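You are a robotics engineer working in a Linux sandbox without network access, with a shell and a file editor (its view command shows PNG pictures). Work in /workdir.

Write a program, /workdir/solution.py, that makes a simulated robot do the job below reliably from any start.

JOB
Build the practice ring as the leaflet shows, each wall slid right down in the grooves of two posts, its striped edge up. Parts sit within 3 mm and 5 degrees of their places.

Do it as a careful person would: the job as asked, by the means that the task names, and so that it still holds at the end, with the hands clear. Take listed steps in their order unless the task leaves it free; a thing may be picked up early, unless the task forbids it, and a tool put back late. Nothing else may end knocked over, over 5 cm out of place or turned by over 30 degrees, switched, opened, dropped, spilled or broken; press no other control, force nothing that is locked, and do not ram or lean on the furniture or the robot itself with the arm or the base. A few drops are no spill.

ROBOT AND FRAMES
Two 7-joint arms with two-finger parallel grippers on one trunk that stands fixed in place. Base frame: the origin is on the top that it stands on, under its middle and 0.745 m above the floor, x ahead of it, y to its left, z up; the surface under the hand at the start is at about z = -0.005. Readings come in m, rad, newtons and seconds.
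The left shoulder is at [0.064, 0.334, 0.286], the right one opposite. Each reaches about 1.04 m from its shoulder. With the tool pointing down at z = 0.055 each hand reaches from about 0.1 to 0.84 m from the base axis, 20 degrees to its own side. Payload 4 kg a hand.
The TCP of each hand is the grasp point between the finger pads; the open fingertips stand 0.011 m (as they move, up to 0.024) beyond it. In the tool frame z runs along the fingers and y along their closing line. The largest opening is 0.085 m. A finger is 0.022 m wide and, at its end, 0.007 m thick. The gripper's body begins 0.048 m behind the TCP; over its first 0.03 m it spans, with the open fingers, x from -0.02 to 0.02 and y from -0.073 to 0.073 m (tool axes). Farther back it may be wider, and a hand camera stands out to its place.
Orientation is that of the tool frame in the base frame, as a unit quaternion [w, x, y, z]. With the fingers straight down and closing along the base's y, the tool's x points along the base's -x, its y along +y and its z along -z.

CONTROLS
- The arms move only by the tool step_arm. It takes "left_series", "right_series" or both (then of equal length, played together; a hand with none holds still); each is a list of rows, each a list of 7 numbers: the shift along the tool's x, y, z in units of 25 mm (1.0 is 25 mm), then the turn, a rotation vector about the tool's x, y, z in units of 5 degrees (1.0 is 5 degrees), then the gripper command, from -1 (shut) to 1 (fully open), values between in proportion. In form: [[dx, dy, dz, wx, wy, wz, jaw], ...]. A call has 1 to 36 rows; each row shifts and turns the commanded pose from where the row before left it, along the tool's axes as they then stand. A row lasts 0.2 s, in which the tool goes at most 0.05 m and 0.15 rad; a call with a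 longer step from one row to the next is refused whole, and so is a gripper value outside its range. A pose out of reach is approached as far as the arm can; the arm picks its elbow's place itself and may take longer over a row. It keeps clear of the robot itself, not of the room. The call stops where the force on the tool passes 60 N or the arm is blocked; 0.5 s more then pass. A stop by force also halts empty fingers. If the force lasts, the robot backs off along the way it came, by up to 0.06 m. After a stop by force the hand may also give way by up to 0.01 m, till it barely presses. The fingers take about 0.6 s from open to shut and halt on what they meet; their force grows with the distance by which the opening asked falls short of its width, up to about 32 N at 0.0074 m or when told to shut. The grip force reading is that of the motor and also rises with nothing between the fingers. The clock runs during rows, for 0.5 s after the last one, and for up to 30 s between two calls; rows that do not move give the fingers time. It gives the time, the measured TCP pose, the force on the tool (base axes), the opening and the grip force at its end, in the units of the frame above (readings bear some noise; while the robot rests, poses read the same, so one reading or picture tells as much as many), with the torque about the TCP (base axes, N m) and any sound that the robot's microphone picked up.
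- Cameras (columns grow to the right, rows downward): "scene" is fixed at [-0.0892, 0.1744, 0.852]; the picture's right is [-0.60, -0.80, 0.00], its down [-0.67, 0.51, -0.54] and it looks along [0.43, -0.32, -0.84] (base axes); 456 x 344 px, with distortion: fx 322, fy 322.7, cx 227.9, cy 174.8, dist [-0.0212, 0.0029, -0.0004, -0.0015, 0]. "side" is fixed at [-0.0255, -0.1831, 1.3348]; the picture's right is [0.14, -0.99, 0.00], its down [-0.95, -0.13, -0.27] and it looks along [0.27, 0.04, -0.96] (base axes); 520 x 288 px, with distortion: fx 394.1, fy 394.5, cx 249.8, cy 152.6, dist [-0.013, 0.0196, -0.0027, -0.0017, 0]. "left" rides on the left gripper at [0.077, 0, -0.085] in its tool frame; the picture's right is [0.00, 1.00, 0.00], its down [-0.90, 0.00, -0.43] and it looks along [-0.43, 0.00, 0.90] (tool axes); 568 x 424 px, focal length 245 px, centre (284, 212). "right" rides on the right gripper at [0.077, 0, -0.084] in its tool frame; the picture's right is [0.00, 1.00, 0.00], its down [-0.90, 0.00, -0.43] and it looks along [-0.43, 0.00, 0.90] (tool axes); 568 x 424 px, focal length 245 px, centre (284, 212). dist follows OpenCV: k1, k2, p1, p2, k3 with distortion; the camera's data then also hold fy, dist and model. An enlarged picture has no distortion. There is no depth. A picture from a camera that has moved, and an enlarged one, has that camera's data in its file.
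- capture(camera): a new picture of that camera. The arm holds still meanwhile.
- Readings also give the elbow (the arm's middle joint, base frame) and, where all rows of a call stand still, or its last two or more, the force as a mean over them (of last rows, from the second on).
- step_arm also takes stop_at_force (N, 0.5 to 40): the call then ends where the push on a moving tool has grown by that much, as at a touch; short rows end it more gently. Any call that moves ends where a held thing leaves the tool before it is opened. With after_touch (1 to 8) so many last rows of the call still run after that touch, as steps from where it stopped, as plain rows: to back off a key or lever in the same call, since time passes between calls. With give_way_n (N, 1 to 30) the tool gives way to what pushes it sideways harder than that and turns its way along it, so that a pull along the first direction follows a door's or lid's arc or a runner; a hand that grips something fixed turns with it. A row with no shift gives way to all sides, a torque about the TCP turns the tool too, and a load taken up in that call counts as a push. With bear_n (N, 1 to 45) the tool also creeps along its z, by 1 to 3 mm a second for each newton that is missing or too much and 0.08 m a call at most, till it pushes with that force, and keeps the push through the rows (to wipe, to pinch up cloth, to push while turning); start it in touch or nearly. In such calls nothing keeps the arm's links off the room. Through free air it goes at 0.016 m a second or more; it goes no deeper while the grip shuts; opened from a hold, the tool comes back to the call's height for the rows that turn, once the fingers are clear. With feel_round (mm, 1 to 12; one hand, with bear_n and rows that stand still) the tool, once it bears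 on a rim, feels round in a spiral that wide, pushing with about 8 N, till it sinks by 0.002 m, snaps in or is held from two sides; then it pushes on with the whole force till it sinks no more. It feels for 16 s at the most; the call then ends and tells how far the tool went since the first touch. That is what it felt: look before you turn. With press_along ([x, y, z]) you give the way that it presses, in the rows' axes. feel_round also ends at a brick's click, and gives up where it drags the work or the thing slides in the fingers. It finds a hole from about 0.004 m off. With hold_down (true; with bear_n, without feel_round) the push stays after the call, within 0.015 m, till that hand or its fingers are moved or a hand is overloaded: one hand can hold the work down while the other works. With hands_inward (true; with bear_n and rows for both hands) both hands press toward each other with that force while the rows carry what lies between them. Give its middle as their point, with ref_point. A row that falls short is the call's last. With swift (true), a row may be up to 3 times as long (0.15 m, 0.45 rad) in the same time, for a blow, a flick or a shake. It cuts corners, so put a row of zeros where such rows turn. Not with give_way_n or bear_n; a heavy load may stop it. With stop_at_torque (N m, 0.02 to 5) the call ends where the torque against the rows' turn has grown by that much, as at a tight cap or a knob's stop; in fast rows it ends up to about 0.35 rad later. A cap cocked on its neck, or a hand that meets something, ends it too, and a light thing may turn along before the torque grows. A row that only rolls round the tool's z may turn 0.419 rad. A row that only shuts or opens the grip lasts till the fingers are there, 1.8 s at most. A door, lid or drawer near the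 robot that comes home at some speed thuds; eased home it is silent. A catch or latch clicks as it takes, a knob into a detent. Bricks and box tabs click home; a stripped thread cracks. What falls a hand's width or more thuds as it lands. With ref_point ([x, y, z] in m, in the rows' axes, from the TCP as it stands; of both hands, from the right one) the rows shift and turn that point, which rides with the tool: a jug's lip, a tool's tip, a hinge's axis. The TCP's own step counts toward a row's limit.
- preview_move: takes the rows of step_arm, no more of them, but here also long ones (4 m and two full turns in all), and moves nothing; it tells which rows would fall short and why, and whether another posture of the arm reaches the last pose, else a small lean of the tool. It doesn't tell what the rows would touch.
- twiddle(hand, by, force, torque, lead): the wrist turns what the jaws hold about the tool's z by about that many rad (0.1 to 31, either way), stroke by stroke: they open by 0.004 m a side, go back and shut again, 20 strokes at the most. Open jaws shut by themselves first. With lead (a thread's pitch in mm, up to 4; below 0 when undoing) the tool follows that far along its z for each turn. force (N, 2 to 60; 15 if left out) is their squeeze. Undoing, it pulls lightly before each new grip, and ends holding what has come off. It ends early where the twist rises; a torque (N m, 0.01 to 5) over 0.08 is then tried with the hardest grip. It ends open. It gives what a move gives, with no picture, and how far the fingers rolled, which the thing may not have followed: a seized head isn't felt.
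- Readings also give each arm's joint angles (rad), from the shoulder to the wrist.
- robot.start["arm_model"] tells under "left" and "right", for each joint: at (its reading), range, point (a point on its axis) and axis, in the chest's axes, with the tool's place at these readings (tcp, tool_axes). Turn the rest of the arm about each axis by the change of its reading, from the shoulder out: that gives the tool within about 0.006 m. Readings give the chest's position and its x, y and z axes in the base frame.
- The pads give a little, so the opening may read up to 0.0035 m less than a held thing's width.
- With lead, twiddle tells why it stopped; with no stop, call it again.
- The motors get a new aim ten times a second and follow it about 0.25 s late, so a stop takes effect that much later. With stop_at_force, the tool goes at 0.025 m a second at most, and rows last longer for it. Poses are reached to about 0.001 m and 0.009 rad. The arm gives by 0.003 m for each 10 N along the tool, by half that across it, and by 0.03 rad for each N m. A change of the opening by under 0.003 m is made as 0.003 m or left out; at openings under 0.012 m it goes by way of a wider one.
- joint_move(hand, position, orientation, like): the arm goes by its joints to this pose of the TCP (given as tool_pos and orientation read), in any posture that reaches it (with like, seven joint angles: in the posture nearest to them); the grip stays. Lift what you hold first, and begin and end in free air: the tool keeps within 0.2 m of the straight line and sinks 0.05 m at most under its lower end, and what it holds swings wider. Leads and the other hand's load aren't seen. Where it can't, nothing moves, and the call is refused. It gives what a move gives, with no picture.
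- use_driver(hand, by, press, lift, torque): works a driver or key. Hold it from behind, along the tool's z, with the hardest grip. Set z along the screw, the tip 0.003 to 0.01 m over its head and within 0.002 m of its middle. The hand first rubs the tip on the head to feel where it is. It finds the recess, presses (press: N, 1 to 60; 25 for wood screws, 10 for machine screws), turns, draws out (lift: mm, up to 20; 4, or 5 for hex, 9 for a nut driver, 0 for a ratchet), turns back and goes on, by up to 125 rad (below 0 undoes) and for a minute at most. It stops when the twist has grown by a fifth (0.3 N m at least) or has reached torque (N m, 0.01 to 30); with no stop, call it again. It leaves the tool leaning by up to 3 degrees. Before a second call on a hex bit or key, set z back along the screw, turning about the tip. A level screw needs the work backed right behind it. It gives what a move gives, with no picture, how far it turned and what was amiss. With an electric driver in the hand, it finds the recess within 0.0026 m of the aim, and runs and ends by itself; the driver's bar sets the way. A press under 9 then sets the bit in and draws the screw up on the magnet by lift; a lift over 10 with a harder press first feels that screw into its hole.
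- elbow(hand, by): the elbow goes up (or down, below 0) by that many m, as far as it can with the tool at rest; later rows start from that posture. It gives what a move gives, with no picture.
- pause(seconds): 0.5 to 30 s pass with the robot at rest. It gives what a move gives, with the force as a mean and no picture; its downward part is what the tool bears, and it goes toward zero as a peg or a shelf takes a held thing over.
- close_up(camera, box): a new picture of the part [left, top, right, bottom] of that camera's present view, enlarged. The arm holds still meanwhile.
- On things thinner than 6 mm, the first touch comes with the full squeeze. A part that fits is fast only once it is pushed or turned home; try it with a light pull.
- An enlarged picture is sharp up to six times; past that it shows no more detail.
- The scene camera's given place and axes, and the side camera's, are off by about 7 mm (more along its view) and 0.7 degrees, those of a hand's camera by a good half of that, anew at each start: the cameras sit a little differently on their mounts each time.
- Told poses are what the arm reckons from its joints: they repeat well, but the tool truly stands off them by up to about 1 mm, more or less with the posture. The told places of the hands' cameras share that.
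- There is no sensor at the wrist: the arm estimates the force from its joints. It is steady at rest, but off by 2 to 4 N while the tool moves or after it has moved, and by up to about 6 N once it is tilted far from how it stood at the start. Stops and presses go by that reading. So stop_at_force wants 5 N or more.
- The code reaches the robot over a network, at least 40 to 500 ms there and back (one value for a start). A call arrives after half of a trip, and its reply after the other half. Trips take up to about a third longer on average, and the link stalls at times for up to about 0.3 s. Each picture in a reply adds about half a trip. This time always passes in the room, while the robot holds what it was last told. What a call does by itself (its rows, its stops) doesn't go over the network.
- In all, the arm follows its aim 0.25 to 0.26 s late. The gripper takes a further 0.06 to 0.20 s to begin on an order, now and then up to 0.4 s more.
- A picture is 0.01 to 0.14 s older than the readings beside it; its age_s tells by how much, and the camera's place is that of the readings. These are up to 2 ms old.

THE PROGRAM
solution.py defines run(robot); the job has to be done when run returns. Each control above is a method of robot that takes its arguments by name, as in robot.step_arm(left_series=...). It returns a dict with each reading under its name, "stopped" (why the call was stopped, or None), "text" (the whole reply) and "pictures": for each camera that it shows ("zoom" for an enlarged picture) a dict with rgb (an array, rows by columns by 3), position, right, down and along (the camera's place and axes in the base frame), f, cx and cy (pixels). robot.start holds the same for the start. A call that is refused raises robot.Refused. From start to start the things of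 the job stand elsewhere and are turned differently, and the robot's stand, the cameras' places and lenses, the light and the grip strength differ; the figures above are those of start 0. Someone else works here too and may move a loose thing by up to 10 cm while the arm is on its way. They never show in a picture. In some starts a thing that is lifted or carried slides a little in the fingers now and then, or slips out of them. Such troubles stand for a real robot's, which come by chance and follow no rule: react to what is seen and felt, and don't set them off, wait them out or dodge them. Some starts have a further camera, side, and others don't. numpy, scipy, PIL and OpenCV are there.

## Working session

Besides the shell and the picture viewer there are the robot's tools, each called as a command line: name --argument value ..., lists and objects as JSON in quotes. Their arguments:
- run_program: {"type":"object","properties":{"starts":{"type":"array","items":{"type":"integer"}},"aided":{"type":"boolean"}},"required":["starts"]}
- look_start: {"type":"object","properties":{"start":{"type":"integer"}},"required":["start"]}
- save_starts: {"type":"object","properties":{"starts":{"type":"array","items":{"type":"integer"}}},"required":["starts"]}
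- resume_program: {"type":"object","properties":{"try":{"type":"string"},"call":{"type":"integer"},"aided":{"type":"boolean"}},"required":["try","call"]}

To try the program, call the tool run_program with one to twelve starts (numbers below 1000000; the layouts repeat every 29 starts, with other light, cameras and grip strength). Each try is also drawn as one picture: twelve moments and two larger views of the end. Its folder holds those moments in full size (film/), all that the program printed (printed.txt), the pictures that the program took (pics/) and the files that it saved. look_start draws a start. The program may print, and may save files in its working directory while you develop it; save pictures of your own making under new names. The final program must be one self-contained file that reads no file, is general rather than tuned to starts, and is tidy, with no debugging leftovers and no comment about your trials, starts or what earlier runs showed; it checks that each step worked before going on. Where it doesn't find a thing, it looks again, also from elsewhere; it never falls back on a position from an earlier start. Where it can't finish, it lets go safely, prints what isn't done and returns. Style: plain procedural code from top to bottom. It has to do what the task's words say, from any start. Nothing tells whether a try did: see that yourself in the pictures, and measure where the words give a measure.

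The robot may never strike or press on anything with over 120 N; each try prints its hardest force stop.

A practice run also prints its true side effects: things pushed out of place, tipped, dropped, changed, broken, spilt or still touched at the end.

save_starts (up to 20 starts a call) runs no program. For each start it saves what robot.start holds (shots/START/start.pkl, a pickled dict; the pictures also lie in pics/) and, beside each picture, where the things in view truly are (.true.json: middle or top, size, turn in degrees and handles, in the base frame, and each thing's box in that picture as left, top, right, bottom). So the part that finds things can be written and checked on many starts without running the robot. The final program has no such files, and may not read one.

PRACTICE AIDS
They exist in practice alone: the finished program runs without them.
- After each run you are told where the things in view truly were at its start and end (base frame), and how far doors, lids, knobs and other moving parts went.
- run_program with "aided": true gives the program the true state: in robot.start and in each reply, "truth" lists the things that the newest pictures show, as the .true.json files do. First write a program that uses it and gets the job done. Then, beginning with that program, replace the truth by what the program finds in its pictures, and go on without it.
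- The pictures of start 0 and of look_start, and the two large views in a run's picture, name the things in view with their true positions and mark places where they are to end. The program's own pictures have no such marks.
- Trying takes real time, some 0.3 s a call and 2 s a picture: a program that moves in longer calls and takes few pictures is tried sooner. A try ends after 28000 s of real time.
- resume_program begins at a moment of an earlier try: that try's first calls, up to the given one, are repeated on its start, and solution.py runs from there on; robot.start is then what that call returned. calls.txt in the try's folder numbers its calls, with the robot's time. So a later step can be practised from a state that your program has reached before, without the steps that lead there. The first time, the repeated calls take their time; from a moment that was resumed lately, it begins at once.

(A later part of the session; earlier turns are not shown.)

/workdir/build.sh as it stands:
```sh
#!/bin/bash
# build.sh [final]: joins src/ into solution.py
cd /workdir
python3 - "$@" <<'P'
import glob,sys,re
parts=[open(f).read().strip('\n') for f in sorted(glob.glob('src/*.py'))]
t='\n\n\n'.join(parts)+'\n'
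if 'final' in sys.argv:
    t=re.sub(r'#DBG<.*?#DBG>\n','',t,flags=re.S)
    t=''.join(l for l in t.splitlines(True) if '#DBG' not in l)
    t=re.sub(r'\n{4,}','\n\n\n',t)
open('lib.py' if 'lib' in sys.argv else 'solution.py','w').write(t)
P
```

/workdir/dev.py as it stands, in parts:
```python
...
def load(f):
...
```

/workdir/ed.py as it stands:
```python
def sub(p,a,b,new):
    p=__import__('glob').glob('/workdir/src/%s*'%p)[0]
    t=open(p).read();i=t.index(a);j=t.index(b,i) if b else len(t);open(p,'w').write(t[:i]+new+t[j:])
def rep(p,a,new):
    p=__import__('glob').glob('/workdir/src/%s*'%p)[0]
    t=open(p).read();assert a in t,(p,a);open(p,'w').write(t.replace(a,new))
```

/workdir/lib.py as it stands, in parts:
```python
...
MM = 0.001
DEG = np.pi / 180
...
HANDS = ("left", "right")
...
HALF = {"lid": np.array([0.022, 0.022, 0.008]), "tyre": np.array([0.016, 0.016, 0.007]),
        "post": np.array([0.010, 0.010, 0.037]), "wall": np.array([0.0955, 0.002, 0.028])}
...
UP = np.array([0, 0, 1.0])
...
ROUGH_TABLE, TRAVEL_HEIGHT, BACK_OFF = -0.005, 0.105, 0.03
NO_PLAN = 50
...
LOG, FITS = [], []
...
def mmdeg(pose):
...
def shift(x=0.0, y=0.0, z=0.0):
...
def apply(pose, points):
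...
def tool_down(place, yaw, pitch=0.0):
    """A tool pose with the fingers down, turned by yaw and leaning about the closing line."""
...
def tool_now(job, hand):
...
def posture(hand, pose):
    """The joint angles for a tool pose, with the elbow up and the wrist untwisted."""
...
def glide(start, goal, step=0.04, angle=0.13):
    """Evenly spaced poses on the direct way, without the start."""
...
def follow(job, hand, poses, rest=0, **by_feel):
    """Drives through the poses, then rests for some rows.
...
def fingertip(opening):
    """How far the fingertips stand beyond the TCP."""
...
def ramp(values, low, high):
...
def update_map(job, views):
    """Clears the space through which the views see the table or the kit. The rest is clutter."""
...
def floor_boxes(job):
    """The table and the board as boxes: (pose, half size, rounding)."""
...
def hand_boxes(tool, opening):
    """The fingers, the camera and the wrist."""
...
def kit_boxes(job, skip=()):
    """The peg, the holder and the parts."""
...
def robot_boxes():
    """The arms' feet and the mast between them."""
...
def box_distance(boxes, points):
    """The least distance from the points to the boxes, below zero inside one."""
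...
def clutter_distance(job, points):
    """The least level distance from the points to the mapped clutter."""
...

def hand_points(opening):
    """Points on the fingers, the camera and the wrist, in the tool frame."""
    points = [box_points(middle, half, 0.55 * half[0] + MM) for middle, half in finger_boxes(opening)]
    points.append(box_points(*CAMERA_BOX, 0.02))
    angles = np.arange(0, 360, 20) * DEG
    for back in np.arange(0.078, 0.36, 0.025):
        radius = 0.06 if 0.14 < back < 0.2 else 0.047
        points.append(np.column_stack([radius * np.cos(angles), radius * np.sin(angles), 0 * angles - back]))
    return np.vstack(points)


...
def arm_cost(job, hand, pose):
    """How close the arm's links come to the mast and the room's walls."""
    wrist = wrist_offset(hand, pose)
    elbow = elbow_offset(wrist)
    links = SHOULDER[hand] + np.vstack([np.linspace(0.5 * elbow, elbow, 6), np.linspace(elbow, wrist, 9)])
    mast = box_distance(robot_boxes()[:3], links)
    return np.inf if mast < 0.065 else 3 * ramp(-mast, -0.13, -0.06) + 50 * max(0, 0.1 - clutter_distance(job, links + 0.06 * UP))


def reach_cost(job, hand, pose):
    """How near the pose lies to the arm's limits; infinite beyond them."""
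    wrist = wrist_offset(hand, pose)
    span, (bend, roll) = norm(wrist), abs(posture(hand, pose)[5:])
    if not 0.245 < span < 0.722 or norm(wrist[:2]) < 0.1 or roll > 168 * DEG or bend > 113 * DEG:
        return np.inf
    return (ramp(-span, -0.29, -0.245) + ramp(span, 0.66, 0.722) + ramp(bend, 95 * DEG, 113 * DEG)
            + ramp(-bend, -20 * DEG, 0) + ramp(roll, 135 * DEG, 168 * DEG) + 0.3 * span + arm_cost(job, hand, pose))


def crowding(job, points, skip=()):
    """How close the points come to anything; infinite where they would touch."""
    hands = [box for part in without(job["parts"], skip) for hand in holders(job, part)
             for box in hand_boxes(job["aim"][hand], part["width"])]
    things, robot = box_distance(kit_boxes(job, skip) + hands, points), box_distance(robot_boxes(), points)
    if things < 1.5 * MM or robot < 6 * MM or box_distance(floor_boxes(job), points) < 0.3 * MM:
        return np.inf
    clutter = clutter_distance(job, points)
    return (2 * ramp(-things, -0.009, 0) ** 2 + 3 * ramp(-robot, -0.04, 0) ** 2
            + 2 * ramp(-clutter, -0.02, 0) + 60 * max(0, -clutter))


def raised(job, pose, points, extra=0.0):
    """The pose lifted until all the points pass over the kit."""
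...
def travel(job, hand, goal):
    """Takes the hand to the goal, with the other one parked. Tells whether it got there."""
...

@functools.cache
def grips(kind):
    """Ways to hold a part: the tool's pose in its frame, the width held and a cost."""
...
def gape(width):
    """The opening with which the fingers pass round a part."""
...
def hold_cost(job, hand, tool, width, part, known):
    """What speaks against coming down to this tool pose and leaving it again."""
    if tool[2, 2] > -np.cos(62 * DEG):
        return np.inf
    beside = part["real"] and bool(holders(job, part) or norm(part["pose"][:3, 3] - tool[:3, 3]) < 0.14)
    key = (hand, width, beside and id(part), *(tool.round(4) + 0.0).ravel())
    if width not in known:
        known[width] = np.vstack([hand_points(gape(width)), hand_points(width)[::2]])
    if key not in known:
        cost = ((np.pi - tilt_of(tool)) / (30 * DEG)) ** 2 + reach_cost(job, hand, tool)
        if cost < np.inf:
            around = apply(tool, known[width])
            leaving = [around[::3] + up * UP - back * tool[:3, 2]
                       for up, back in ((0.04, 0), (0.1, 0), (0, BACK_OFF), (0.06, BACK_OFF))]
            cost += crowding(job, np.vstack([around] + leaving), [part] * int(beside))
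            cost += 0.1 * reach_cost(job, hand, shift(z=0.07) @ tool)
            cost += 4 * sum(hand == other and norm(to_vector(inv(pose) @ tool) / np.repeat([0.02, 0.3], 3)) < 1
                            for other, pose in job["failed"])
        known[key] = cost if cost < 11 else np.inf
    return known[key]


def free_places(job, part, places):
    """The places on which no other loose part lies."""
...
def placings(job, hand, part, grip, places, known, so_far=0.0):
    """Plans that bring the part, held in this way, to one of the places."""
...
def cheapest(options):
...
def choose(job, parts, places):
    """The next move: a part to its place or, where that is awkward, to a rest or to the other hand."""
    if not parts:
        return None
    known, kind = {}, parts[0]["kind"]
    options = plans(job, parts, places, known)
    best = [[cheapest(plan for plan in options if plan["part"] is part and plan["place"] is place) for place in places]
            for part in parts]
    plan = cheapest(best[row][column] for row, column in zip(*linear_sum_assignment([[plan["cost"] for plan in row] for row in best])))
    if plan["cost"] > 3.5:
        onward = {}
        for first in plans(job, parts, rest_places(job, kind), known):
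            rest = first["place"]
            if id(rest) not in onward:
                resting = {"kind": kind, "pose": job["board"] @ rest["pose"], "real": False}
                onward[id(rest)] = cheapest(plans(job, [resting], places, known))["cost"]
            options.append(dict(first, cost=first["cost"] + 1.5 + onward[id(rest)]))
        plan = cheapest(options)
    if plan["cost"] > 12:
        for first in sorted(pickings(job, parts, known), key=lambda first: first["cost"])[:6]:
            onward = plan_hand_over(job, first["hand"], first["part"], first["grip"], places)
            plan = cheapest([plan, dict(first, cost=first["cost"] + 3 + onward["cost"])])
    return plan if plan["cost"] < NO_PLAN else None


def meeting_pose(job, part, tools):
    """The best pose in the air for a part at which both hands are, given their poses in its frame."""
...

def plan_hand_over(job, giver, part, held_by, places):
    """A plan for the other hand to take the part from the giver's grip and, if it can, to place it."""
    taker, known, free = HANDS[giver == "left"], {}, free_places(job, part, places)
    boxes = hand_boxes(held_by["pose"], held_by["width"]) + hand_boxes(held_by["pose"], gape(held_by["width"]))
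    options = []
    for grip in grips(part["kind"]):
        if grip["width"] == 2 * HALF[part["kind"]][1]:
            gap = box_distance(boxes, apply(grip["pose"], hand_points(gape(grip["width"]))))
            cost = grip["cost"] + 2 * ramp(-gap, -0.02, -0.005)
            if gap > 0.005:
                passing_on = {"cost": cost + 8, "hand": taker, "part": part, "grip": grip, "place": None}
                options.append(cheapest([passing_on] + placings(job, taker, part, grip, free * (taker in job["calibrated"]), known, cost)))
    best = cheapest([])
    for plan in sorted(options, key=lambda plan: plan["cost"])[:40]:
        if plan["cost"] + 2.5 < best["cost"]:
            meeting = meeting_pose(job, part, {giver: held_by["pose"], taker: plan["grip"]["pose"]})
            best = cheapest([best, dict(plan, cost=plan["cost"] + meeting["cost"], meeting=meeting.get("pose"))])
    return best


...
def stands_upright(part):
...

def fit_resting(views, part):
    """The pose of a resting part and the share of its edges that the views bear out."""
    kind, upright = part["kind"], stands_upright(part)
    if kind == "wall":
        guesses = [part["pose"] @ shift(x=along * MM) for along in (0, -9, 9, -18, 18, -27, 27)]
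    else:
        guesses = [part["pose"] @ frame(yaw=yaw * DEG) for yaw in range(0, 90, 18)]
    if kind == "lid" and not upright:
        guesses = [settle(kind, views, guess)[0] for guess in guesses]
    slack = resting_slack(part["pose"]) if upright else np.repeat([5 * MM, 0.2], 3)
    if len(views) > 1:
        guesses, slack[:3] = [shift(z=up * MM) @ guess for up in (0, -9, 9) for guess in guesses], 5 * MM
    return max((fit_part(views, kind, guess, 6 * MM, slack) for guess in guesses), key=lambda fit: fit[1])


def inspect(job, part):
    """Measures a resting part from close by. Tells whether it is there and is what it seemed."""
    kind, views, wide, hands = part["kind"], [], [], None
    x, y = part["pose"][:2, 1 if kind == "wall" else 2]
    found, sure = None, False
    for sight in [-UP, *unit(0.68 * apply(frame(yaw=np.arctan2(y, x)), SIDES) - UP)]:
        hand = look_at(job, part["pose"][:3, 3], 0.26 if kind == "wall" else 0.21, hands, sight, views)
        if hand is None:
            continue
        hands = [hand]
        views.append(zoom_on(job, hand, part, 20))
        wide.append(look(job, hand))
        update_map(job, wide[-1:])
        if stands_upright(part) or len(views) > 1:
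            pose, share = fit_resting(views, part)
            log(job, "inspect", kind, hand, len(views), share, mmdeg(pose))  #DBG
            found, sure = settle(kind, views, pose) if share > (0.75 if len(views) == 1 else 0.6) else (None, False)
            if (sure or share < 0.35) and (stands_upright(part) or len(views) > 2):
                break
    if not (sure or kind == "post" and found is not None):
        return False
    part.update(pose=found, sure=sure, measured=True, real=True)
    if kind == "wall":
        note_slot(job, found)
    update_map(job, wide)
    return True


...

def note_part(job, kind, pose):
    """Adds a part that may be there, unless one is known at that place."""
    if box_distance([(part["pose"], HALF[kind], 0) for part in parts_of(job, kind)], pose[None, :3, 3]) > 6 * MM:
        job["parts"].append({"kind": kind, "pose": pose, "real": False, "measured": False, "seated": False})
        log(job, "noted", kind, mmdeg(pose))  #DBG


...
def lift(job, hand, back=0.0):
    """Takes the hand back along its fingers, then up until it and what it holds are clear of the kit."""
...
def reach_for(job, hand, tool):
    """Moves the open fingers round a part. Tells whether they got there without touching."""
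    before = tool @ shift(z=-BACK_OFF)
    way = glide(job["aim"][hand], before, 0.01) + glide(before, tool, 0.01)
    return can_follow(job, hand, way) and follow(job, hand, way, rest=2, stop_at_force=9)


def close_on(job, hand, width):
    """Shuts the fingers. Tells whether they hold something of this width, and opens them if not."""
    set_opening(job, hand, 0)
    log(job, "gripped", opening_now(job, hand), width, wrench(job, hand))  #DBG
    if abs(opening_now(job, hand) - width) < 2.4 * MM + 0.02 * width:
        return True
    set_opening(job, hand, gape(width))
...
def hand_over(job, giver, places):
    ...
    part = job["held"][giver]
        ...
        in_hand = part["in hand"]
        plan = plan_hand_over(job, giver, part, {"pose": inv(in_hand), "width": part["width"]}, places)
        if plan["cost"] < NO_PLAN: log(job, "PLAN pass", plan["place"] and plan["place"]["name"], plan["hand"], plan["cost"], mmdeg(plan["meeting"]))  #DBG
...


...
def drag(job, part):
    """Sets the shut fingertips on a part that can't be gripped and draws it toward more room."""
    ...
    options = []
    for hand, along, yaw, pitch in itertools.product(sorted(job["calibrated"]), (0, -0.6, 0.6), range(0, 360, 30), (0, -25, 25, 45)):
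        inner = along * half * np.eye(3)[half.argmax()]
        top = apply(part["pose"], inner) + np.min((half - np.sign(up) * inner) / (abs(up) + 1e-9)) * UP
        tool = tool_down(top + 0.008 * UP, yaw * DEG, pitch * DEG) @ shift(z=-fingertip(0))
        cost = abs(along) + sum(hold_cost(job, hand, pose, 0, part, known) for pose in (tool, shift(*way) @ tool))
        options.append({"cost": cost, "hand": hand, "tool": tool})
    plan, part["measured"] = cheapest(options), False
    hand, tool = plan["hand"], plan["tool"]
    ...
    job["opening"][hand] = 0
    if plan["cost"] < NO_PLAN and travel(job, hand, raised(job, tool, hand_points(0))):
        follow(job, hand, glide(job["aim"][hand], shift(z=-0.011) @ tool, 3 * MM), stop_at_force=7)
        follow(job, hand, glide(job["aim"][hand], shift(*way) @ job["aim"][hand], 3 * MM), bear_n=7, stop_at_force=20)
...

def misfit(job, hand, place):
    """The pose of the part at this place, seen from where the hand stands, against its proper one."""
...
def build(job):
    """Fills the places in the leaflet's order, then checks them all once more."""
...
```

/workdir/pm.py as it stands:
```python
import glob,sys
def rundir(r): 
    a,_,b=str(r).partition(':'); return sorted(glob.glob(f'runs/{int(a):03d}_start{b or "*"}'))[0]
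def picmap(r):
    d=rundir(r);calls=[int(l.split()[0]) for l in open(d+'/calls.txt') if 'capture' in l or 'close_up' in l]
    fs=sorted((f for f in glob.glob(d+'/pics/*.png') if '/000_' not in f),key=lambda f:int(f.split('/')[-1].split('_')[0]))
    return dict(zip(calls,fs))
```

View /workdir/v/a.png

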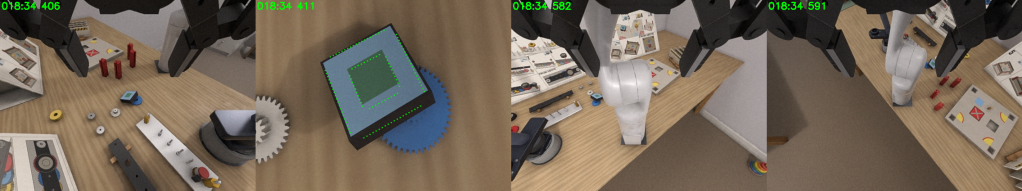

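```bash
cd /workdir && cat > e5.py <<'E'
from ed import *
rep('60','''    if not 0.245 < span < 0.722 or norm(wrist[:2]) < 0.1 or roll > 168 * DEG or bend > 113 * DEG:
        return np.inf
    return (ramp(-span, -0.29, -0.245) + ramp(span, 0.66, 0.722) + ramp(bend, 95 * DEG, 113 * DEG)
            + ramp(-bend, -20 * DEG, 0) + ramp(roll, 135 * DEG, 168 * DEG) + 0.3 * span + arm_cost(job, hand, pose))
''','''    if not 0.245 < span < 0.722 or norm(wrist[:2]) < 0.1 or wrist[0] < -0.14 or roll > 168 or bend > 113:
        return np.inf
    return (ramp(-span, -0.29, -0.245) + ramp(span, 0.66, 0.722) + 0.3 * span + 2 * ramp(-wrist[0], 0, 0.14)
            + ramp(bend, 95, 113) + ramp(-bend, -20, 0) + ramp(roll, 135, 168) + arm_cost(job, hand, pose))
''')
rep('60','abs(posture(hand, pose)[5:])\n','abs(posture(hand, pose)[5:]) / DEG\n')
sub('60','def plan_hand_over',None,'''def takings(job, giver, part, held_by, places, known, hand_back):
    """Plans for the other hand to take the part from the giver's grip and place it or hand it back."""
    taker, found = HANDS[giver == "left"], []
    boxes = hand_boxes(held_by["pose"], held_by["width"]) + hand_boxes(held_by["pose"], gape(held_by["width"]))
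    width = 2 * HALF[part["kind"]][1]
    points = hand_points(gape(width))
    if (taker, id(part)) not in known:
        free = free_places(job, part, places) if taker in job["calibrated"] else []
        known[taker, id(part)] = [(grip, cheapest(placings(job, taker, part, grip, free, known)))
                                  for grip in grips(part["kind"]) if grip["width"] == width]
    for grip, plan in known[taker, id(part)]:
        gap = box_distance(boxes, apply(grip["pose"], points)) if hand_back or plan["cost"] < NO_PLAN else 0
        if gap > 0.005:
            if hand_back and plan["cost"] > 8:
                back = cheapest(takings(job, taker, part, grip, places, known, False))
                plan = cheapest([plan, {"cost": back["cost"] + 6, "hand": taker, "part": part, "grip": grip, "place": None}])
            found.append(dict(plan, cost=plan["cost"] + grip["cost"] + 2 * ramp(-gap, -0.02, -0.005)))
    return found


def plan_hand_over(job, giver, part, held_by, places, known):
    """The best of the takings, with the pose at which the hands meet."""
    best = cheapest([])
    for plan in sorted(takings(job, giver, part, held_by, places, known, True), key=lambda plan: plan["cost"])[:40]:
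        if plan["cost"] + 2.5 < best["cost"]:
            meeting = meeting_pose(job, part, {giver: held_by["pose"], plan["hand"]: plan["grip"]["pose"]})
            best = cheapest([best, dict(plan, cost=plan["cost"] + meeting["cost"], meeting=meeting.get("pose"))])
    return best
''')
rep('60','first["grip"], places)','first["grip"], places, known)')
rep('80','"width": part["width"]}, places)','"width": part["width"]}, places, {})')
rep('60','def hand_points(opening):','@functools.cache\ndef hand_points(opening):')
rep('60','''    if width not in known:
        known[width] = np.vstack([hand_points(gape(width)), hand_points(width)[::2]])
''','')
rep('60','around = apply(tool, known[width])','around = apply(tool, np.vstack([hand_points(opening), hand_points(width)[::2]]))')
rep('60','''    key = (hand, width,''','''    opening = gape(width) if width else 0
    key = (hand, width,''')
rep('60','''        return np.inf
    beside =''','''        return np.inf
    beside =''')
rep('80','range(0, 360, 30), (0, -25, 25, 45)):','range(0, 360, 20), range(-60, 61, 15)):')
rep('80','tool = tool_down(top + 0.008 * UP,','tool = tool_down(top + 0.011 * UP,')
rep('80','shift(z=-0.011) @ tool, 3 * MM)','shift(z=-0.014) @ tool, 3 * MM)')
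# parts that may lie anyhow are fitted from several views
rep('70','''def fit_resting(views, part):
    """The pose of a resting part and the share of its edges that the views bear out."""
    kind, upright = part["kind"], stands_upright(part)
''','''def fit_resting(views, part, upright):
    """The pose of a resting part and the share of its edges that the views bear out."""
    kind = part["kind"]
''')
rep('70','''    found, sure = None, False
''','''    found, sure, upright = None, False, not part.pop("tumbled", False) and stands_upright(part)
''')
rep('70','if stands_upright(part) or len(views) > 1:','if upright or len(views) > 1:')
rep('70','fit_resting(views, part)\n','fit_resting(views, part, upright)\n')
rep('70','(stands_upright(part) or len(views) > 2)','(upright or len(views) > 2)')
rep('70','def note_part(job, kind, pose):','def note_part(job, kind, pose, tumbled=False):')
rep('70','''"pose": pose, "real": False,''','''"pose": pose, "tumbled": tumbled, "real": False,''')
rep('70','''            note_part(job, kind, pose)
            inspect_noted''','''            note_part(job, kind, pose, tumbled=True)
            inspect_noted''')
E
python3 e5.py; ./build.sh lib; cat > t20.py <<'E'
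from dev import *
from pm import *
import pickle,time
job=pickle.load(open(rundir('018:32')+'/job.pkl','rb'));update_map(job,[])
part=[p for p in job['parts'] if p['kind']=='post' and not p['seated']][0]
places=[q for q in job['places'] if q['kind']=='post' and not q['part']]
lib.travel=lambda *a:False
t=time.time();print(choose(job,[part],places),time.time()-t)
drag(job,part);print(lib.LOG[-1],mmdeg(job['failed'][-1][1]))
top=part['pose'][:3,3]+[0.017,0.014,0.021]
for yaw in (0,30,60,180,210,240):
  for pitch in(-60,-45,45,60):
    tool=tool_down(top,yaw*DEG,pitch*DEG)@shift(z=-fingertip(0))
    if tool[0,2]<0:
        P=apply(tool,hand_points(0));print(yaw,pitch,[round(reach_cost(job,h,tool),1) for h in HANDS],*['%.3f'%x for x in(box_distance(robot_boxes(),P),box_distance(robot_boxes(),P+.1*UP),box_distance(kit_boxes(job,[part])+floor_boxes(job),P),clutter_distance(job,P))])
E
python3 t20.py;python3 m.py 018:32 3 0.6 580 586 592
```

```text
None 0.29492902755737305
 673 1155.3 DROP drag post left inf [0.034 0.029 0] [57.5 17.04 1.92 57.19 76.75 -58] [ 38.03  17.04  34.17   0.   120.     0.  ]
0 45 [np.float64(1.1), np.float64(0.9)] 0.016 0.011 0.023 0.043
0 60 [inf, np.float64(1.1)] 0.018 0.010 0.020 0.037
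30 45 [inf, np.float64(0.9)] 0.017 0.012 0.023 0.044
30 60 [inf, np.float64(1.0)] 0.020 0.011 0.021 0.046
60 45 [inf, inf] 0.015 0.012 0.023 0.033
60 60 [inf, inf] 0.017 0.011 0.021 0.043
180 -60 [np.float64(0.1), np.float64(0.1)] 0.018 0.010 -0.012 0.037
180 -45 [np.float64(0.1), np.float64(0.1)] 0.016 0.011 0.007 0.043
210 -60 [np.float64(0.1), np.float64(0.2)] 0.020 0.011 -0.012 0.046
210 -45 [np.float64(0.2), np.float64(0.2)] 0.017 0.012 0.023 0.044
240 -60 [inf, np.float64(0.7)] 0.017 0.011 -0.012 0.043
240 -45 [inf, np.float64(0.2)] 0.015 0.012 0.023 0.033
```

View /workdir/v/a.png

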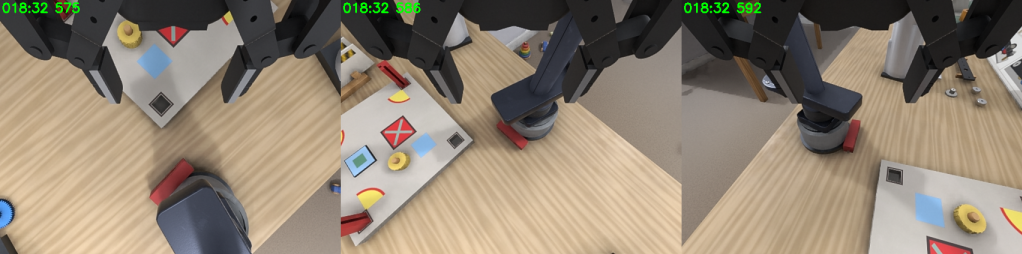

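```bash
cd /workdir && cat > e6.py <<'E'
from ed import *
rep('80','''        cost = abs(along) + sum(hold_cost(job, hand, pose, 0, part, known) for pose in (tool, shift(*way) @ tool))
        options.append({"cost": cost, "hand": hand, "tool": tool})
''','''        cost = sum(hold_cost(job, hand, pose, 0, part, known) for pose in (tool @ shift(z=-BACK_OFF), shift(*way) @ tool))
        cost += abs(along) + crowding(job, apply(tool, hand_points(0)), [part])
        options.append({"cost": cost, "hand": hand, "tool": tool})
''')
sub('80','''    if plan["cost"] < NO_PLAN and travel(job, hand, raised(job, tool, hand_points(0))):''','def misfit','''    before = tool @ shift(z=-BACK_OFF)
    if plan["cost"] < NO_PLAN and travel(job, hand, raised(job, before, hand_points(0))):
        if reach_for(job, hand, tool):
            follow(job, hand, glide(job["aim"][hand], shift(z=-0.014) @ tool, 1.5 * MM), stop_at_force=7)
            follow(job, hand, glide(job["aim"][hand], shift(*way) @ job["aim"][hand], 3 * MM),
                   bear_n=7, press_along=(-tool[2, :3]).tolist(), stop_at_force=20)
        lift(job, hand, BACK_OFF)
    job["failed"].append((hand, before))


''')
E
python3 e6.py; ./build.sh lib; python3 t20.py | head -2; cat > h3.py <<'E'

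# ---- test harness: goes on from a saved job
_new_job = new_job
def new_job(robot):
    import pickle, base64, zlib
    fresh = _new_job.__globals__
    job = pickle.loads(zlib.decompress(base64.b64decode(SAVED)))
    job.update(robot=robot, reading=robot.start, failed=[])
    for hand in HANDS:
        job["aim"][hand] = tool_now(job, hand)
    update_map(job, [])
    return job

def prepare(job):
    return True

_carry_out = carry_out
def carry_out(job, plan, places, count=[0]):
    count[0] += 1
    if count[0] > MOVES:
        raise job["robot"].Refused("enough")
    _carry_out(job, plan, places)
E
cat > res.sh <<'E'
#!/bin/bash
# res.sh pickle moves
./build.sh lib; (cat lib.py; python3 -c "import sys,zlib,base64;print('SAVED =',base64.b64encode(zlib.compress(open('$1','rb').read())))"; echo "MOVES = $2"; cat h3.py) > solution.py
E
chmod +x res.sh; ./res.sh runs/018_start32/job.pkl 3; ls -la solution.py
```

```text
None 0.2851228713989258
 673 1155.3 DROP drag post left inf [0.034 0.029 0] [57.5 17.04 1.92 57.19 76.75 -58] [ 12.05  17.04  49.17   0.   120.     0.  ]
-rw-r--r-- 1 agent agent 111225 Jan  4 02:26 solution.py
```

```bash
cd /workdir && cat > t23.py <<'E'
from dev import *
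from pm import *
import pickle,time
job=pickle.load(open(rundir('018:32')+'/job.pkl','rb'));update_map(job,[])
part=[p for p in job['parts'] if p['kind']=='post' and not p['seated']][0]
R=[];way=np.array([.034,.029,0])
for a in (-.03,-.022,0,.022,.03):
 top=apply(part['pose'],[0,0,a])+.021*UP
 for yaw in range(0,360,20):
  for pitch in range(-60,61,15):
    tool=tool_down(top,yaw*DEG,pitch*DEG)@shift(z=-fingertip(0))
    P=apply(tool,hand_points(0))
    for h in HANDS:
        b=tool@shift(z=-BACK_OFF)
        R.append((crowding(job,P,[part])+reach_cost(job,h,tool),a,yaw,pitch,h,box_distance(robot_boxes(),P),min(box_distance(robot_boxes(),apply(b,hand_points(0))+u*UP) for u in(0,.04,.1)),hold_cost(job,h,b,0,part,{}),hold_cost(job,h,shift(*way)@tool,0,part,{})))
for r in sorted(R)[:6]+sorted(R,key=lambda r:r[0]+r[7])[:5]: print(*['%.3f'%x if isinstance(x,float) else x for x in r])
E
python3 t23.py
```

```text
3.099 -0.030 40 60 right 0.007 0.026 5.793 6.913
3.363 -0.030 40 60 left 0.007 0.026 inf inf
inf -0.030 0 -60 left -0.053 -0.043 inf inf
inf -0.030 0 -60 right -0.053 -0.043 inf inf
inf -0.030 0 -45 left -0.052 -0.040 inf inf
inf -0.030 0 -45 right -0.052 -0.040 inf inf
3.099 -0.030 40 60 right 0.007 0.026 5.793 6.913
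inf -0.030 0 -60 left -0.053 -0.043 inf inf
inf -0.030 0 -60 right -0.053 -0.043 inf inf
inf -0.030 0 -45 left -0.052 -0.040 inf inf
inf -0.030 0 -45 right -0.052 -0.040 inf inf
```

```bash
cd /workdir && python3 - <<'E'
from ed import *
rep('60','if things < 1.5 * MM or robot < 6 * MM or','if min(things, robot) < 1.5 * MM or')
rep('80','''    for hand, along, yaw, pitch in itertools.product(sorted(job["calibrated"]), (0, -0.6, 0.6), range(0, 360, 20), range(-60, 61, 15)):''','''    for hand, along, yaw, pitch in itertools.product(sorted(job["calibrated"]), (0, -0.4, 0.4, -0.8, 0.8),
                                                     range(0, 360, 20), range(-60, 61, 15)):''')
E
./res.sh runs/018_start32/job.pkl 3;  python3 t20.py | head -2
```

```text
None 0.2898991107940674
 673 1155.3 DROP drag post right 7.174 [0.034 0.029 0] [57.5 17.04 1.92 57.19 76.75 -58] [ 69.54  62.39  68.51 154.77  56.33 -41.47]
```

resume_program --try "018_start32" --call 673

```text
start 32: the program ran to its end; ended at 1611 s after 221 calls; force stops 0; side effects: none; picture: runs/019_start32/film.png
truly, at the start (base frame, m): practice ring board middle [0.288, -0.098, 0.012], turned -74.0 degrees; corner post middle [0.247, 0.078, 0.029], turned 103.0 degrees; ring wall middle [0.354, -0.291, 0.032], turned 24.0 degrees; corner post middle [0.135, 0.094, 0.029], turned -99.0 degrees; ring wall middle [0.369, -0.323, 0.032], turned 24.0 degrees; corner post middle [0.164, 0.043, 0.029], turned 173.0 degrees; ring wall middle [0.384, -0.356, 0.032], turned 24.0 degrees; corner post middle [0.059, 0.184, 0.029], turned 44.0 degrees; ring wall middle [0.399, -0.389, 0.032], turned 24.0 degrees; pit lid middle [0.307, 0.108, 0.0], turned -71.0 degrees; small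 yellow tyre middle [0.235, 0.197, -0.001], turned 4.0 degrees; leaflet middle [0.565, 0.022, 0.124], turned -77.0 degrees; wall holder middle [0.377, -0.34, 0.005], turned -66.0 degrees
truly, at the end (base frame, m): practice ring board middle [0.288, -0.098, 0.012], turned -74.0 degrees; corner post middle [0.218, -0.221, 0.033], turned 16.0 degrees; ring wall middle [0.353, -0.291, 0.032], turned 24.0 degrees; corner post middle [0.165, -0.028, 0.033], turned -74.0 degrees; ring wall middle [0.314, -0.194, 0.038], turned 16.0 degrees; corner post middle [0.411, -0.167, 0.033], turned 105.0 degrees; ring wall middle [0.384, -0.356, 0.032], turned 24.0 degrees; corner post middle [0.357, 0.026, 0.033], turned -164.0 degrees; ring wall middle [0.399, -0.389, 0.032], turned 24.0 degrees; pit lid middle [0.341, -0.083, 0.004], turned -165.0 degrees; small yellow tyre middle [0.272, -0.04, 0.017], turned 56.0 degrees
The robot refused a call: enough
Not in place: wall 1, wall 3, wall 4
```

```bash
cd /workdir && ./build.sh && wc -l solution.py src/* && cat build.sh && python3 -c "import solution"
```

```text
  2000 solution.py
    53 src/00_head.py
    48 src/05_dbg.py
    49 src/10_geom.py
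   148 src/20_motion.py
   182 src/30_vision.py
    99 src/40_board.py
   297 src/50_find.py
   127 src/55_measure.py
   334 src/60_plan.py
   239 src/70_look.py
   308 src/80_handle.py
    94 src/90_run.py
  3978 total
#!/bin/bash
# build.sh [final]: joins src/ into solution.py
cd /workdir
python3 - "$@" <<'P'
import glob,sys,re
parts=[open(f).read().strip('\n') for f in sorted(glob.glob('src/*.py'))]
t='\n\n\n'.join(parts)+'\n'
if 'final' in sys.argv:
    t=re.sub(r'#DBG<.*?#DBG>\n','',t,flags=re.S)
    t=''.join(l for l in t.splitlines(True) if '#DBG' not in l)
    t=re.sub(r'\n{4,}','\n\n\n',t)
open('lib.py' if 'lib' in sys.argv else 'solution.py','w').write(t)
P
```

```bash
cd /workdir && cat src/00_head* src/05* src/10* src/20*
```

```text
"""Builds the practice ring: lid into the pit, tyre onto the peg, four posts, four walls.

The hand cameras are calibrated on the board's print. Each part is found, measured from close
by, gripped, measured again in the fingers, lined up by sight, fed in by feel and checked.
Lengths are in metres, angles in radians, poses are 4 x 4 matrices in the base frame.
"""
import functools
import itertools

import cv2
import numpy as np
from numpy.linalg import inv, norm
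from scipy.ndimage import gaussian_filter, gaussian_filter1d, map_coordinates
from scipy.optimize import least_squares, linear_sum_assignment
from scipy.spatial.transform import Rotation

MM = 0.001
DEG = np.pi / 180

# The robot.
HANDS = ("left", "right")
SHOULDER = {"left": np.array([0.06, 0.33, 0.286]), "right": np.array([0.06, -0.33, 0.286])}
UPPER_ARM, FOREARM, WRIST_TO_TCP = 0.421, 0.314, 0.309
JOINT_SENSE = {"left": np.array([-1, 1, 1, 1, 1, 1, 1]), "right": np.array([1, 1, -1, 1, -1, 1, -1])}
FULL_OPENING = 0.085
FINGERS_DOWN = np.diag([-1.0, 1.0, -1.0, 1.0])
CAMERA_PLACE = np.array([0.077, 0.0, -0.086])
CAMERA_BOX = ((0.0725, 0, -0.105), (0.0325, 0.025, 0.03))
PICTURE_SIZE = np.array([568, 424])

# The kit. A part's frame lies in its middle, the board's in the middle of its top face.
# A post's grooves face its +x and +y; a wall runs along its x.
BOARD_HALF, BOARD_THICK, HOLE_DEPTH, PEG_HEIGHT = 0.125, 0.018, 0.014, 0.022
PIT, PEG = (0.0, 0.055), (-0.06, 0.0)
SOCKETS = ((-0.1, -0.1), (0.1, -0.1), (0.1, 0.1), (-0.1, 0.1))
HALF = {"lid": np.array([0.022, 0.022, 0.008]), "tyre": np.array([0.016, 0.016, 0.007]),
        "post": np.array([0.010, 0.010, 0.037]), "wall": np.array([0.0955, 0.002, 0.028])}
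SAME_TURN = {"lid": 90, "tyre": 30, "post": 360, "wall": 180}
TYRE_HOLE, HOLDER_FLOOR = 0.0059, 0.012
BAND_HALF, BAND_LOW, BAND_HIGH, STRIPES = 0.0846, 0.0121, 0.0233, 10
SIDES = np.array([[1.0, 0, 0], [0, 1, 0], [-1, 0, 0], [0, -1, 0]])
UP = np.array([0, 0, 1.0])
SIGHTS = np.array([[0, 0, -1], [0.54, 0, -0.84], [-0.15, 0.52, -0.84], [-0.15, -0.52, -0.84]])

# Typical colours, used only for the direction in which colour changes across an edge.
GREY, DARK, WHITE, WOOD = (165, 155, 140), (65, 55, 52), (215, 205, 190), (150, 120, 82)
RED, BLUE, GREEN, YELLOW = (185, 52, 50), (120, 155, 185), (70, 105, 75), (205, 185, 75)

# The part of the table that is searched and mapped.
AREA_LOW, AREA_HIGH = np.array([-0.2, -0.95]), np.array([0.9, 0.75])
ROUGH_TABLE, TRAVEL_HEIGHT, BACK_OFF = -0.005, 0.105, 0.03
NO_PLAN = 50
MAP_CELL, MAP_LEVELS = 0.005, 0.006 + 0.02 * np.arange(15)
#DBG<
job_debug = {}
LOG, FITS = [], []


def freeze(view):
    kept = {key: value for key, value in view.items() if key not in ("rgb", "hues", "open")}
    return dict(kept, open=cv2.imencode(".png", view["open"].astype(np.uint8))[1])


def record(views, **rest):
    import sys
    new = dict(rest, views=[freeze(view) for view in views], by=sys._getframe(2).f_code.co_name)
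    if FITS and FITS[-1]["views"][-1]["call"] == views[-1]["call"] and FITS[-1]["by"] == new["by"]:
        new = max(FITS.pop(), new, key=lambda fit: fit["share"])
    FITS.append(new)


def save_debug(job):
    import pickle
    open("log.txt", "w").write("\n".join(LOG) + "\n")
    pickle.dump(FITS, open("fits.pkl", "wb"))
    pickle.dump({key: value for key, value in job.items() if key not in ("robot", "room")}, open("job.pkl", "wb"))


def log(job, *items):
    def show(x):
        if isinstance(x, np.ndarray):
            return "[" + " ".join("%.4g" % round(v, 3) for v in x.ravel()) + "]"
        return "%.3f" % x if isinstance(x, (float, np.floating)) else str(x)
    LOG.append("%4d %6.1f " % (job.get("calls", [0])[0], job["reading"].get("time", 0)) + " ".join(map(show, items)))


def mmdeg(pose):
    return (to_vector(pose) * np.repeat([1000, 1 / DEG], 3)).round(2)


class Counted:
    def __init__(self, robot, calls):
        self.robot, self.calls, self.start, self.Refused = robot, calls, robot.start, robot.Refused

    def __getattr__(self, name):
        def call(**kw):
            reply = getattr(self.robot, name)(**kw)
            self.calls[0] += 1
            return reply
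        return call
#DBG>
# ---------------------------------------------------------------- geometry

def frame(place=(0, 0, 0), yaw=0.0):
    """A 4 x 4 pose from a place and a turn about the vertical."""
    pose = np.eye(4)
    pose[:2, :2] = [[np.cos(yaw), -np.sin(yaw)], [np.sin(yaw), np.cos(yaw)]]
    pose[:3, 3] = place
    return pose


def from_vector(vector):
    """A pose from a shift and a rotation vector."""
    pose = np.eye(4)
    pose[:3, :3] = cv2.Rodrigues(np.array(vector[3:], float))[0]
    pose[:3, 3] = vector[:3]
    return pose


def to_vector(pose):
    return np.r_[pose[:3, 3], Rotation.from_matrix(pose[:3, :3]).as_rotvec()]


def turn(x=0.0, y=0.0, z=0.0):
    return from_vector([0, 0, 0, x, y, z])


def shift(x=0.0, y=0.0, z=0.0):
    return frame((x, y, z))


def apply(pose, points):
    return np.asarray(points, float) @ pose[:3, :3].T + pose[:3, 3]


def yaw_of(pose):
    return np.arctan2(pose[1, 0] - pose[0, 1], pose[0, 0] + pose[1, 1])


def tilt_of(pose):
    return np.arccos(np.clip(pose[2, 2], -1, 1))


def wrap(angle, period=2 * np.pi):
    return (angle + period / 2) % period - period / 2


def unit(vectors):
    vectors = np.asarray(vectors, float)
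    return vectors / np.maximum(norm(vectors, axis=-1, keepdims=True), 1e-12)
# ---------------------------------------------------------------- moving the arms

def tool_down(place, yaw, pitch=0.0):
    """A tool pose with the fingers down, turned by yaw and leaning about the closing line."""
    return frame(place, yaw) @ FINGERS_DOWN @ turn(y=pitch)


def tool_now(job, hand):
    w, x, y, z = job["reading"][hand + "_orientation"]
    pose = frame(job["reading"][hand + "_tool_pos"])
    pose[:3, :3] = Rotation.from_quat([x, y, z, w]).as_matrix()
    return pose


def opening_now(job, hand):
    return job["reading"][hand + "_grip_width"]


def wrist_offset(hand, pose):
    return pose[:3, 3] - WRIST_TO_TCP * pose[:3, 2] - SHOULDER[hand]


def elbow_offset(wrist):
    """Where the elbow stands from the shoulder when it is as high as it can be."""
    span = np.clip(norm(wrist), UPPER_ARM - FOREARM + MM, UPPER_ARM + FOREARM - MM)
    line, along = unit(wrist), (UPPER_ARM ** 2 - FOREARM ** 2 + span ** 2) / (2 * span)
    return along * line + np.sqrt(UPPER_ARM ** 2 - along ** 2) * unit(UP - line[2] * line)


def posture(hand, pose):
    """The joint angles for a tool pose, with the elbow up and the wrist untwisted."""
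    wrist = wrist_offset(hand, pose)
    bearing = np.arctan2(wrist[1], wrist[0])
    wrist = np.array([norm(wrist[:2]), 0, wrist[2]])
    elbow = elbow_offset(wrist)
    upper, fore = np.arctan2(elbow[0], elbow[2]), np.arctan2(wrist[0] - elbow[0], wrist[2] - elbow[2])
    rest = turn(y=-fore) @ frame(yaw=-bearing) @ pose
    side = np.copysign(1, rest[0, 2])
    return np.array([bearing, upper, 0, fore - upper, np.arctan2(side * rest[1, 2], side * rest[0, 2]),
                     side * tilt_of(rest), np.arctan2(-side * rest[2, 1], side * rest[2, 0])])


def tool_at(hand, joints):
    pose = frame(SHOULDER[hand])
    for roll, bend, length in zip(joints[::2], joints[1::2], (UPPER_ARM, FOREARM, WRIST_TO_TCP)):
        pose = pose @ frame(yaw=roll) @ turn(y=bend) @ shift(z=length)
    return pose @ frame(yaw=joints[6] + np.pi)


def glide(start, goal, step=0.04, angle=0.13):
    """Evenly spaced poses on the direct way, without the start."""
    spin = to_vector(inv(start) @ goal)[3:]
    way = goal[:3, 3] - start[:3, 3]
    count = max(1, int(np.ceil(max(norm(way) / step, norm(spin) / angle))))
    return [shift(*way * k / count) @ start @ turn(*spin * k / count) for k in range(1, count + 1)]


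def rows_along(start, poses, opening):
    jaw = float(np.clip(2 * opening / FULL_OPENING - 1, -1, 1))
    rows = []
    for before, after in zip([start] + poses, poses):
        step = to_vector(inv(before) @ after)
        rows.append([*map(float, step[:3] / 0.025), *map(float, step[3:] / (5 * DEG)), jaw])
    return rows


def can_follow(job, hand, poses):
    """Asks the robot whether the arm gets through these poses from where it stands."""
    keep = np.unique(np.linspace(0, len(poses) - 1, 36).round().astype(int))
    rows = rows_along(job["aim"][hand], [poses[k] for k in keep], job["opening"][hand])
    try:
        text = job["robot"].preview_move(**{hand + "_series": rows})["text"]
    except job["robot"].Refused:
        log(job, "preview refused")  #DBG
        return False
    if "fall short" in text: log(job, "preview", len(rows), text[:260].replace("\n", " "))  #DBG
    return "fall short" not in text


def follow(job, hand, poses, rest=0, **by_feel):
    """Drives through the poses, then rests for some rows.

    Tells whether the hand got there and still has what it held.
    """
    poses = list(poses) or [job["aim"][hand]]
    poses += [poses[-1]] * rest
    for first in range(0, len(poses), 36):
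        chunk = poses[first:first + 36]
        rows = rows_along(job["aim"][hand], chunk, job["opening"][hand])
        job["reading"] = job["robot"].step_arm(**{hand + "_series": rows}, **by_feel)
        now = tool_now(job, hand)
        miss = to_vector(inv(now) @ chunk[-1])
        short = job["reading"]["stopped"] or norm(miss[:3]) > 9 * MM or norm(miss[3:]) > 3 * DEG
        # Rows count from the commanded pose, which the readings scatter around in free air.
        scatter = np.repeat([0.6 * MM, 0.3 * DEG], 3)
        free = now @ from_vector(np.clip(miss * np.repeat([0.75, 0.9], 3), -scatter, scatter))
        job["aim"][hand] = now if short else chunk[-1] if by_feel else free
        if short: log(job, "short", hand, str(job["reading"]["stopped"]).split("): ")[-1].split(";")[0], mmdeg(from_vector(miss)))  #DBG
        if has_slipped(job, hand) or short:
            return False
    return True


def swing(job, hand, pose, joints):
    """Goes to a pose by the joints. Tells whether the hand got there and still has what it held."""
    x, y, z, w = Rotation.from_matrix(pose[:3, :3]).as_quat().tolist()
    try:
        job["reading"] = job["robot"].joint_move(hand=hand, position=pose[:3, 3].tolist(), orientation=[w, x, y, z],
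                                                 like=(joints * JOINT_SENSE[hand]).tolist())
    except job["robot"].Refused:
        import sys; log(job, "refused", hand, pose[:3, 3], joints, str(sys.exc_info()[1]))  #DBG
        direct = glide(job["aim"][hand], pose, 0.03)
        return can_follow(job, hand, direct) and follow(job, hand, direct)
    job["aim"][hand] = tool_now(job, hand) if job["reading"]["stopped"] else pose
    if job["reading"]["stopped"]: log(job, "short", hand, "swing", str(job["reading"]["stopped"])[:90])  #DBG
    return not has_slipped(job, hand) and not job["reading"]["stopped"]


def has_slipped(job, hand):
    """Keeps track of the held part. If it is gone, the loose parts nearby need a new look."""
    part = job["held"][hand]
    if not part:
        return False
    part["pose"] = tool_now(job, hand) @ part["in hand"]
    if opening_now(job, hand) > 1.5 * MM:
        return False
    log(job, "LOST", part["kind"], part["pose"][:3, 3])  #DBG
    job["held"][hand] = None
    forget(job, part)
    for other in job["parts"]:
        if not other["seated"] and norm(other["pose"][:2, 3] - part["pose"][:2, 3]) < 0.22:
            other["measured"] = False
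    return True


def without(parts, skip):
    return [part for part in parts if not any(part is other for other in skip)]


def forget(job, part):
    job["parts"] = without(job["parts"], [part])
    if part["real"]:
        job["last seen"][part["kind"]] = part["pose"][:2, 3]


def set_opening(job, hand, opening):
    job["opening"][hand] = opening
    follow(job, hand, [], rest=1)
```

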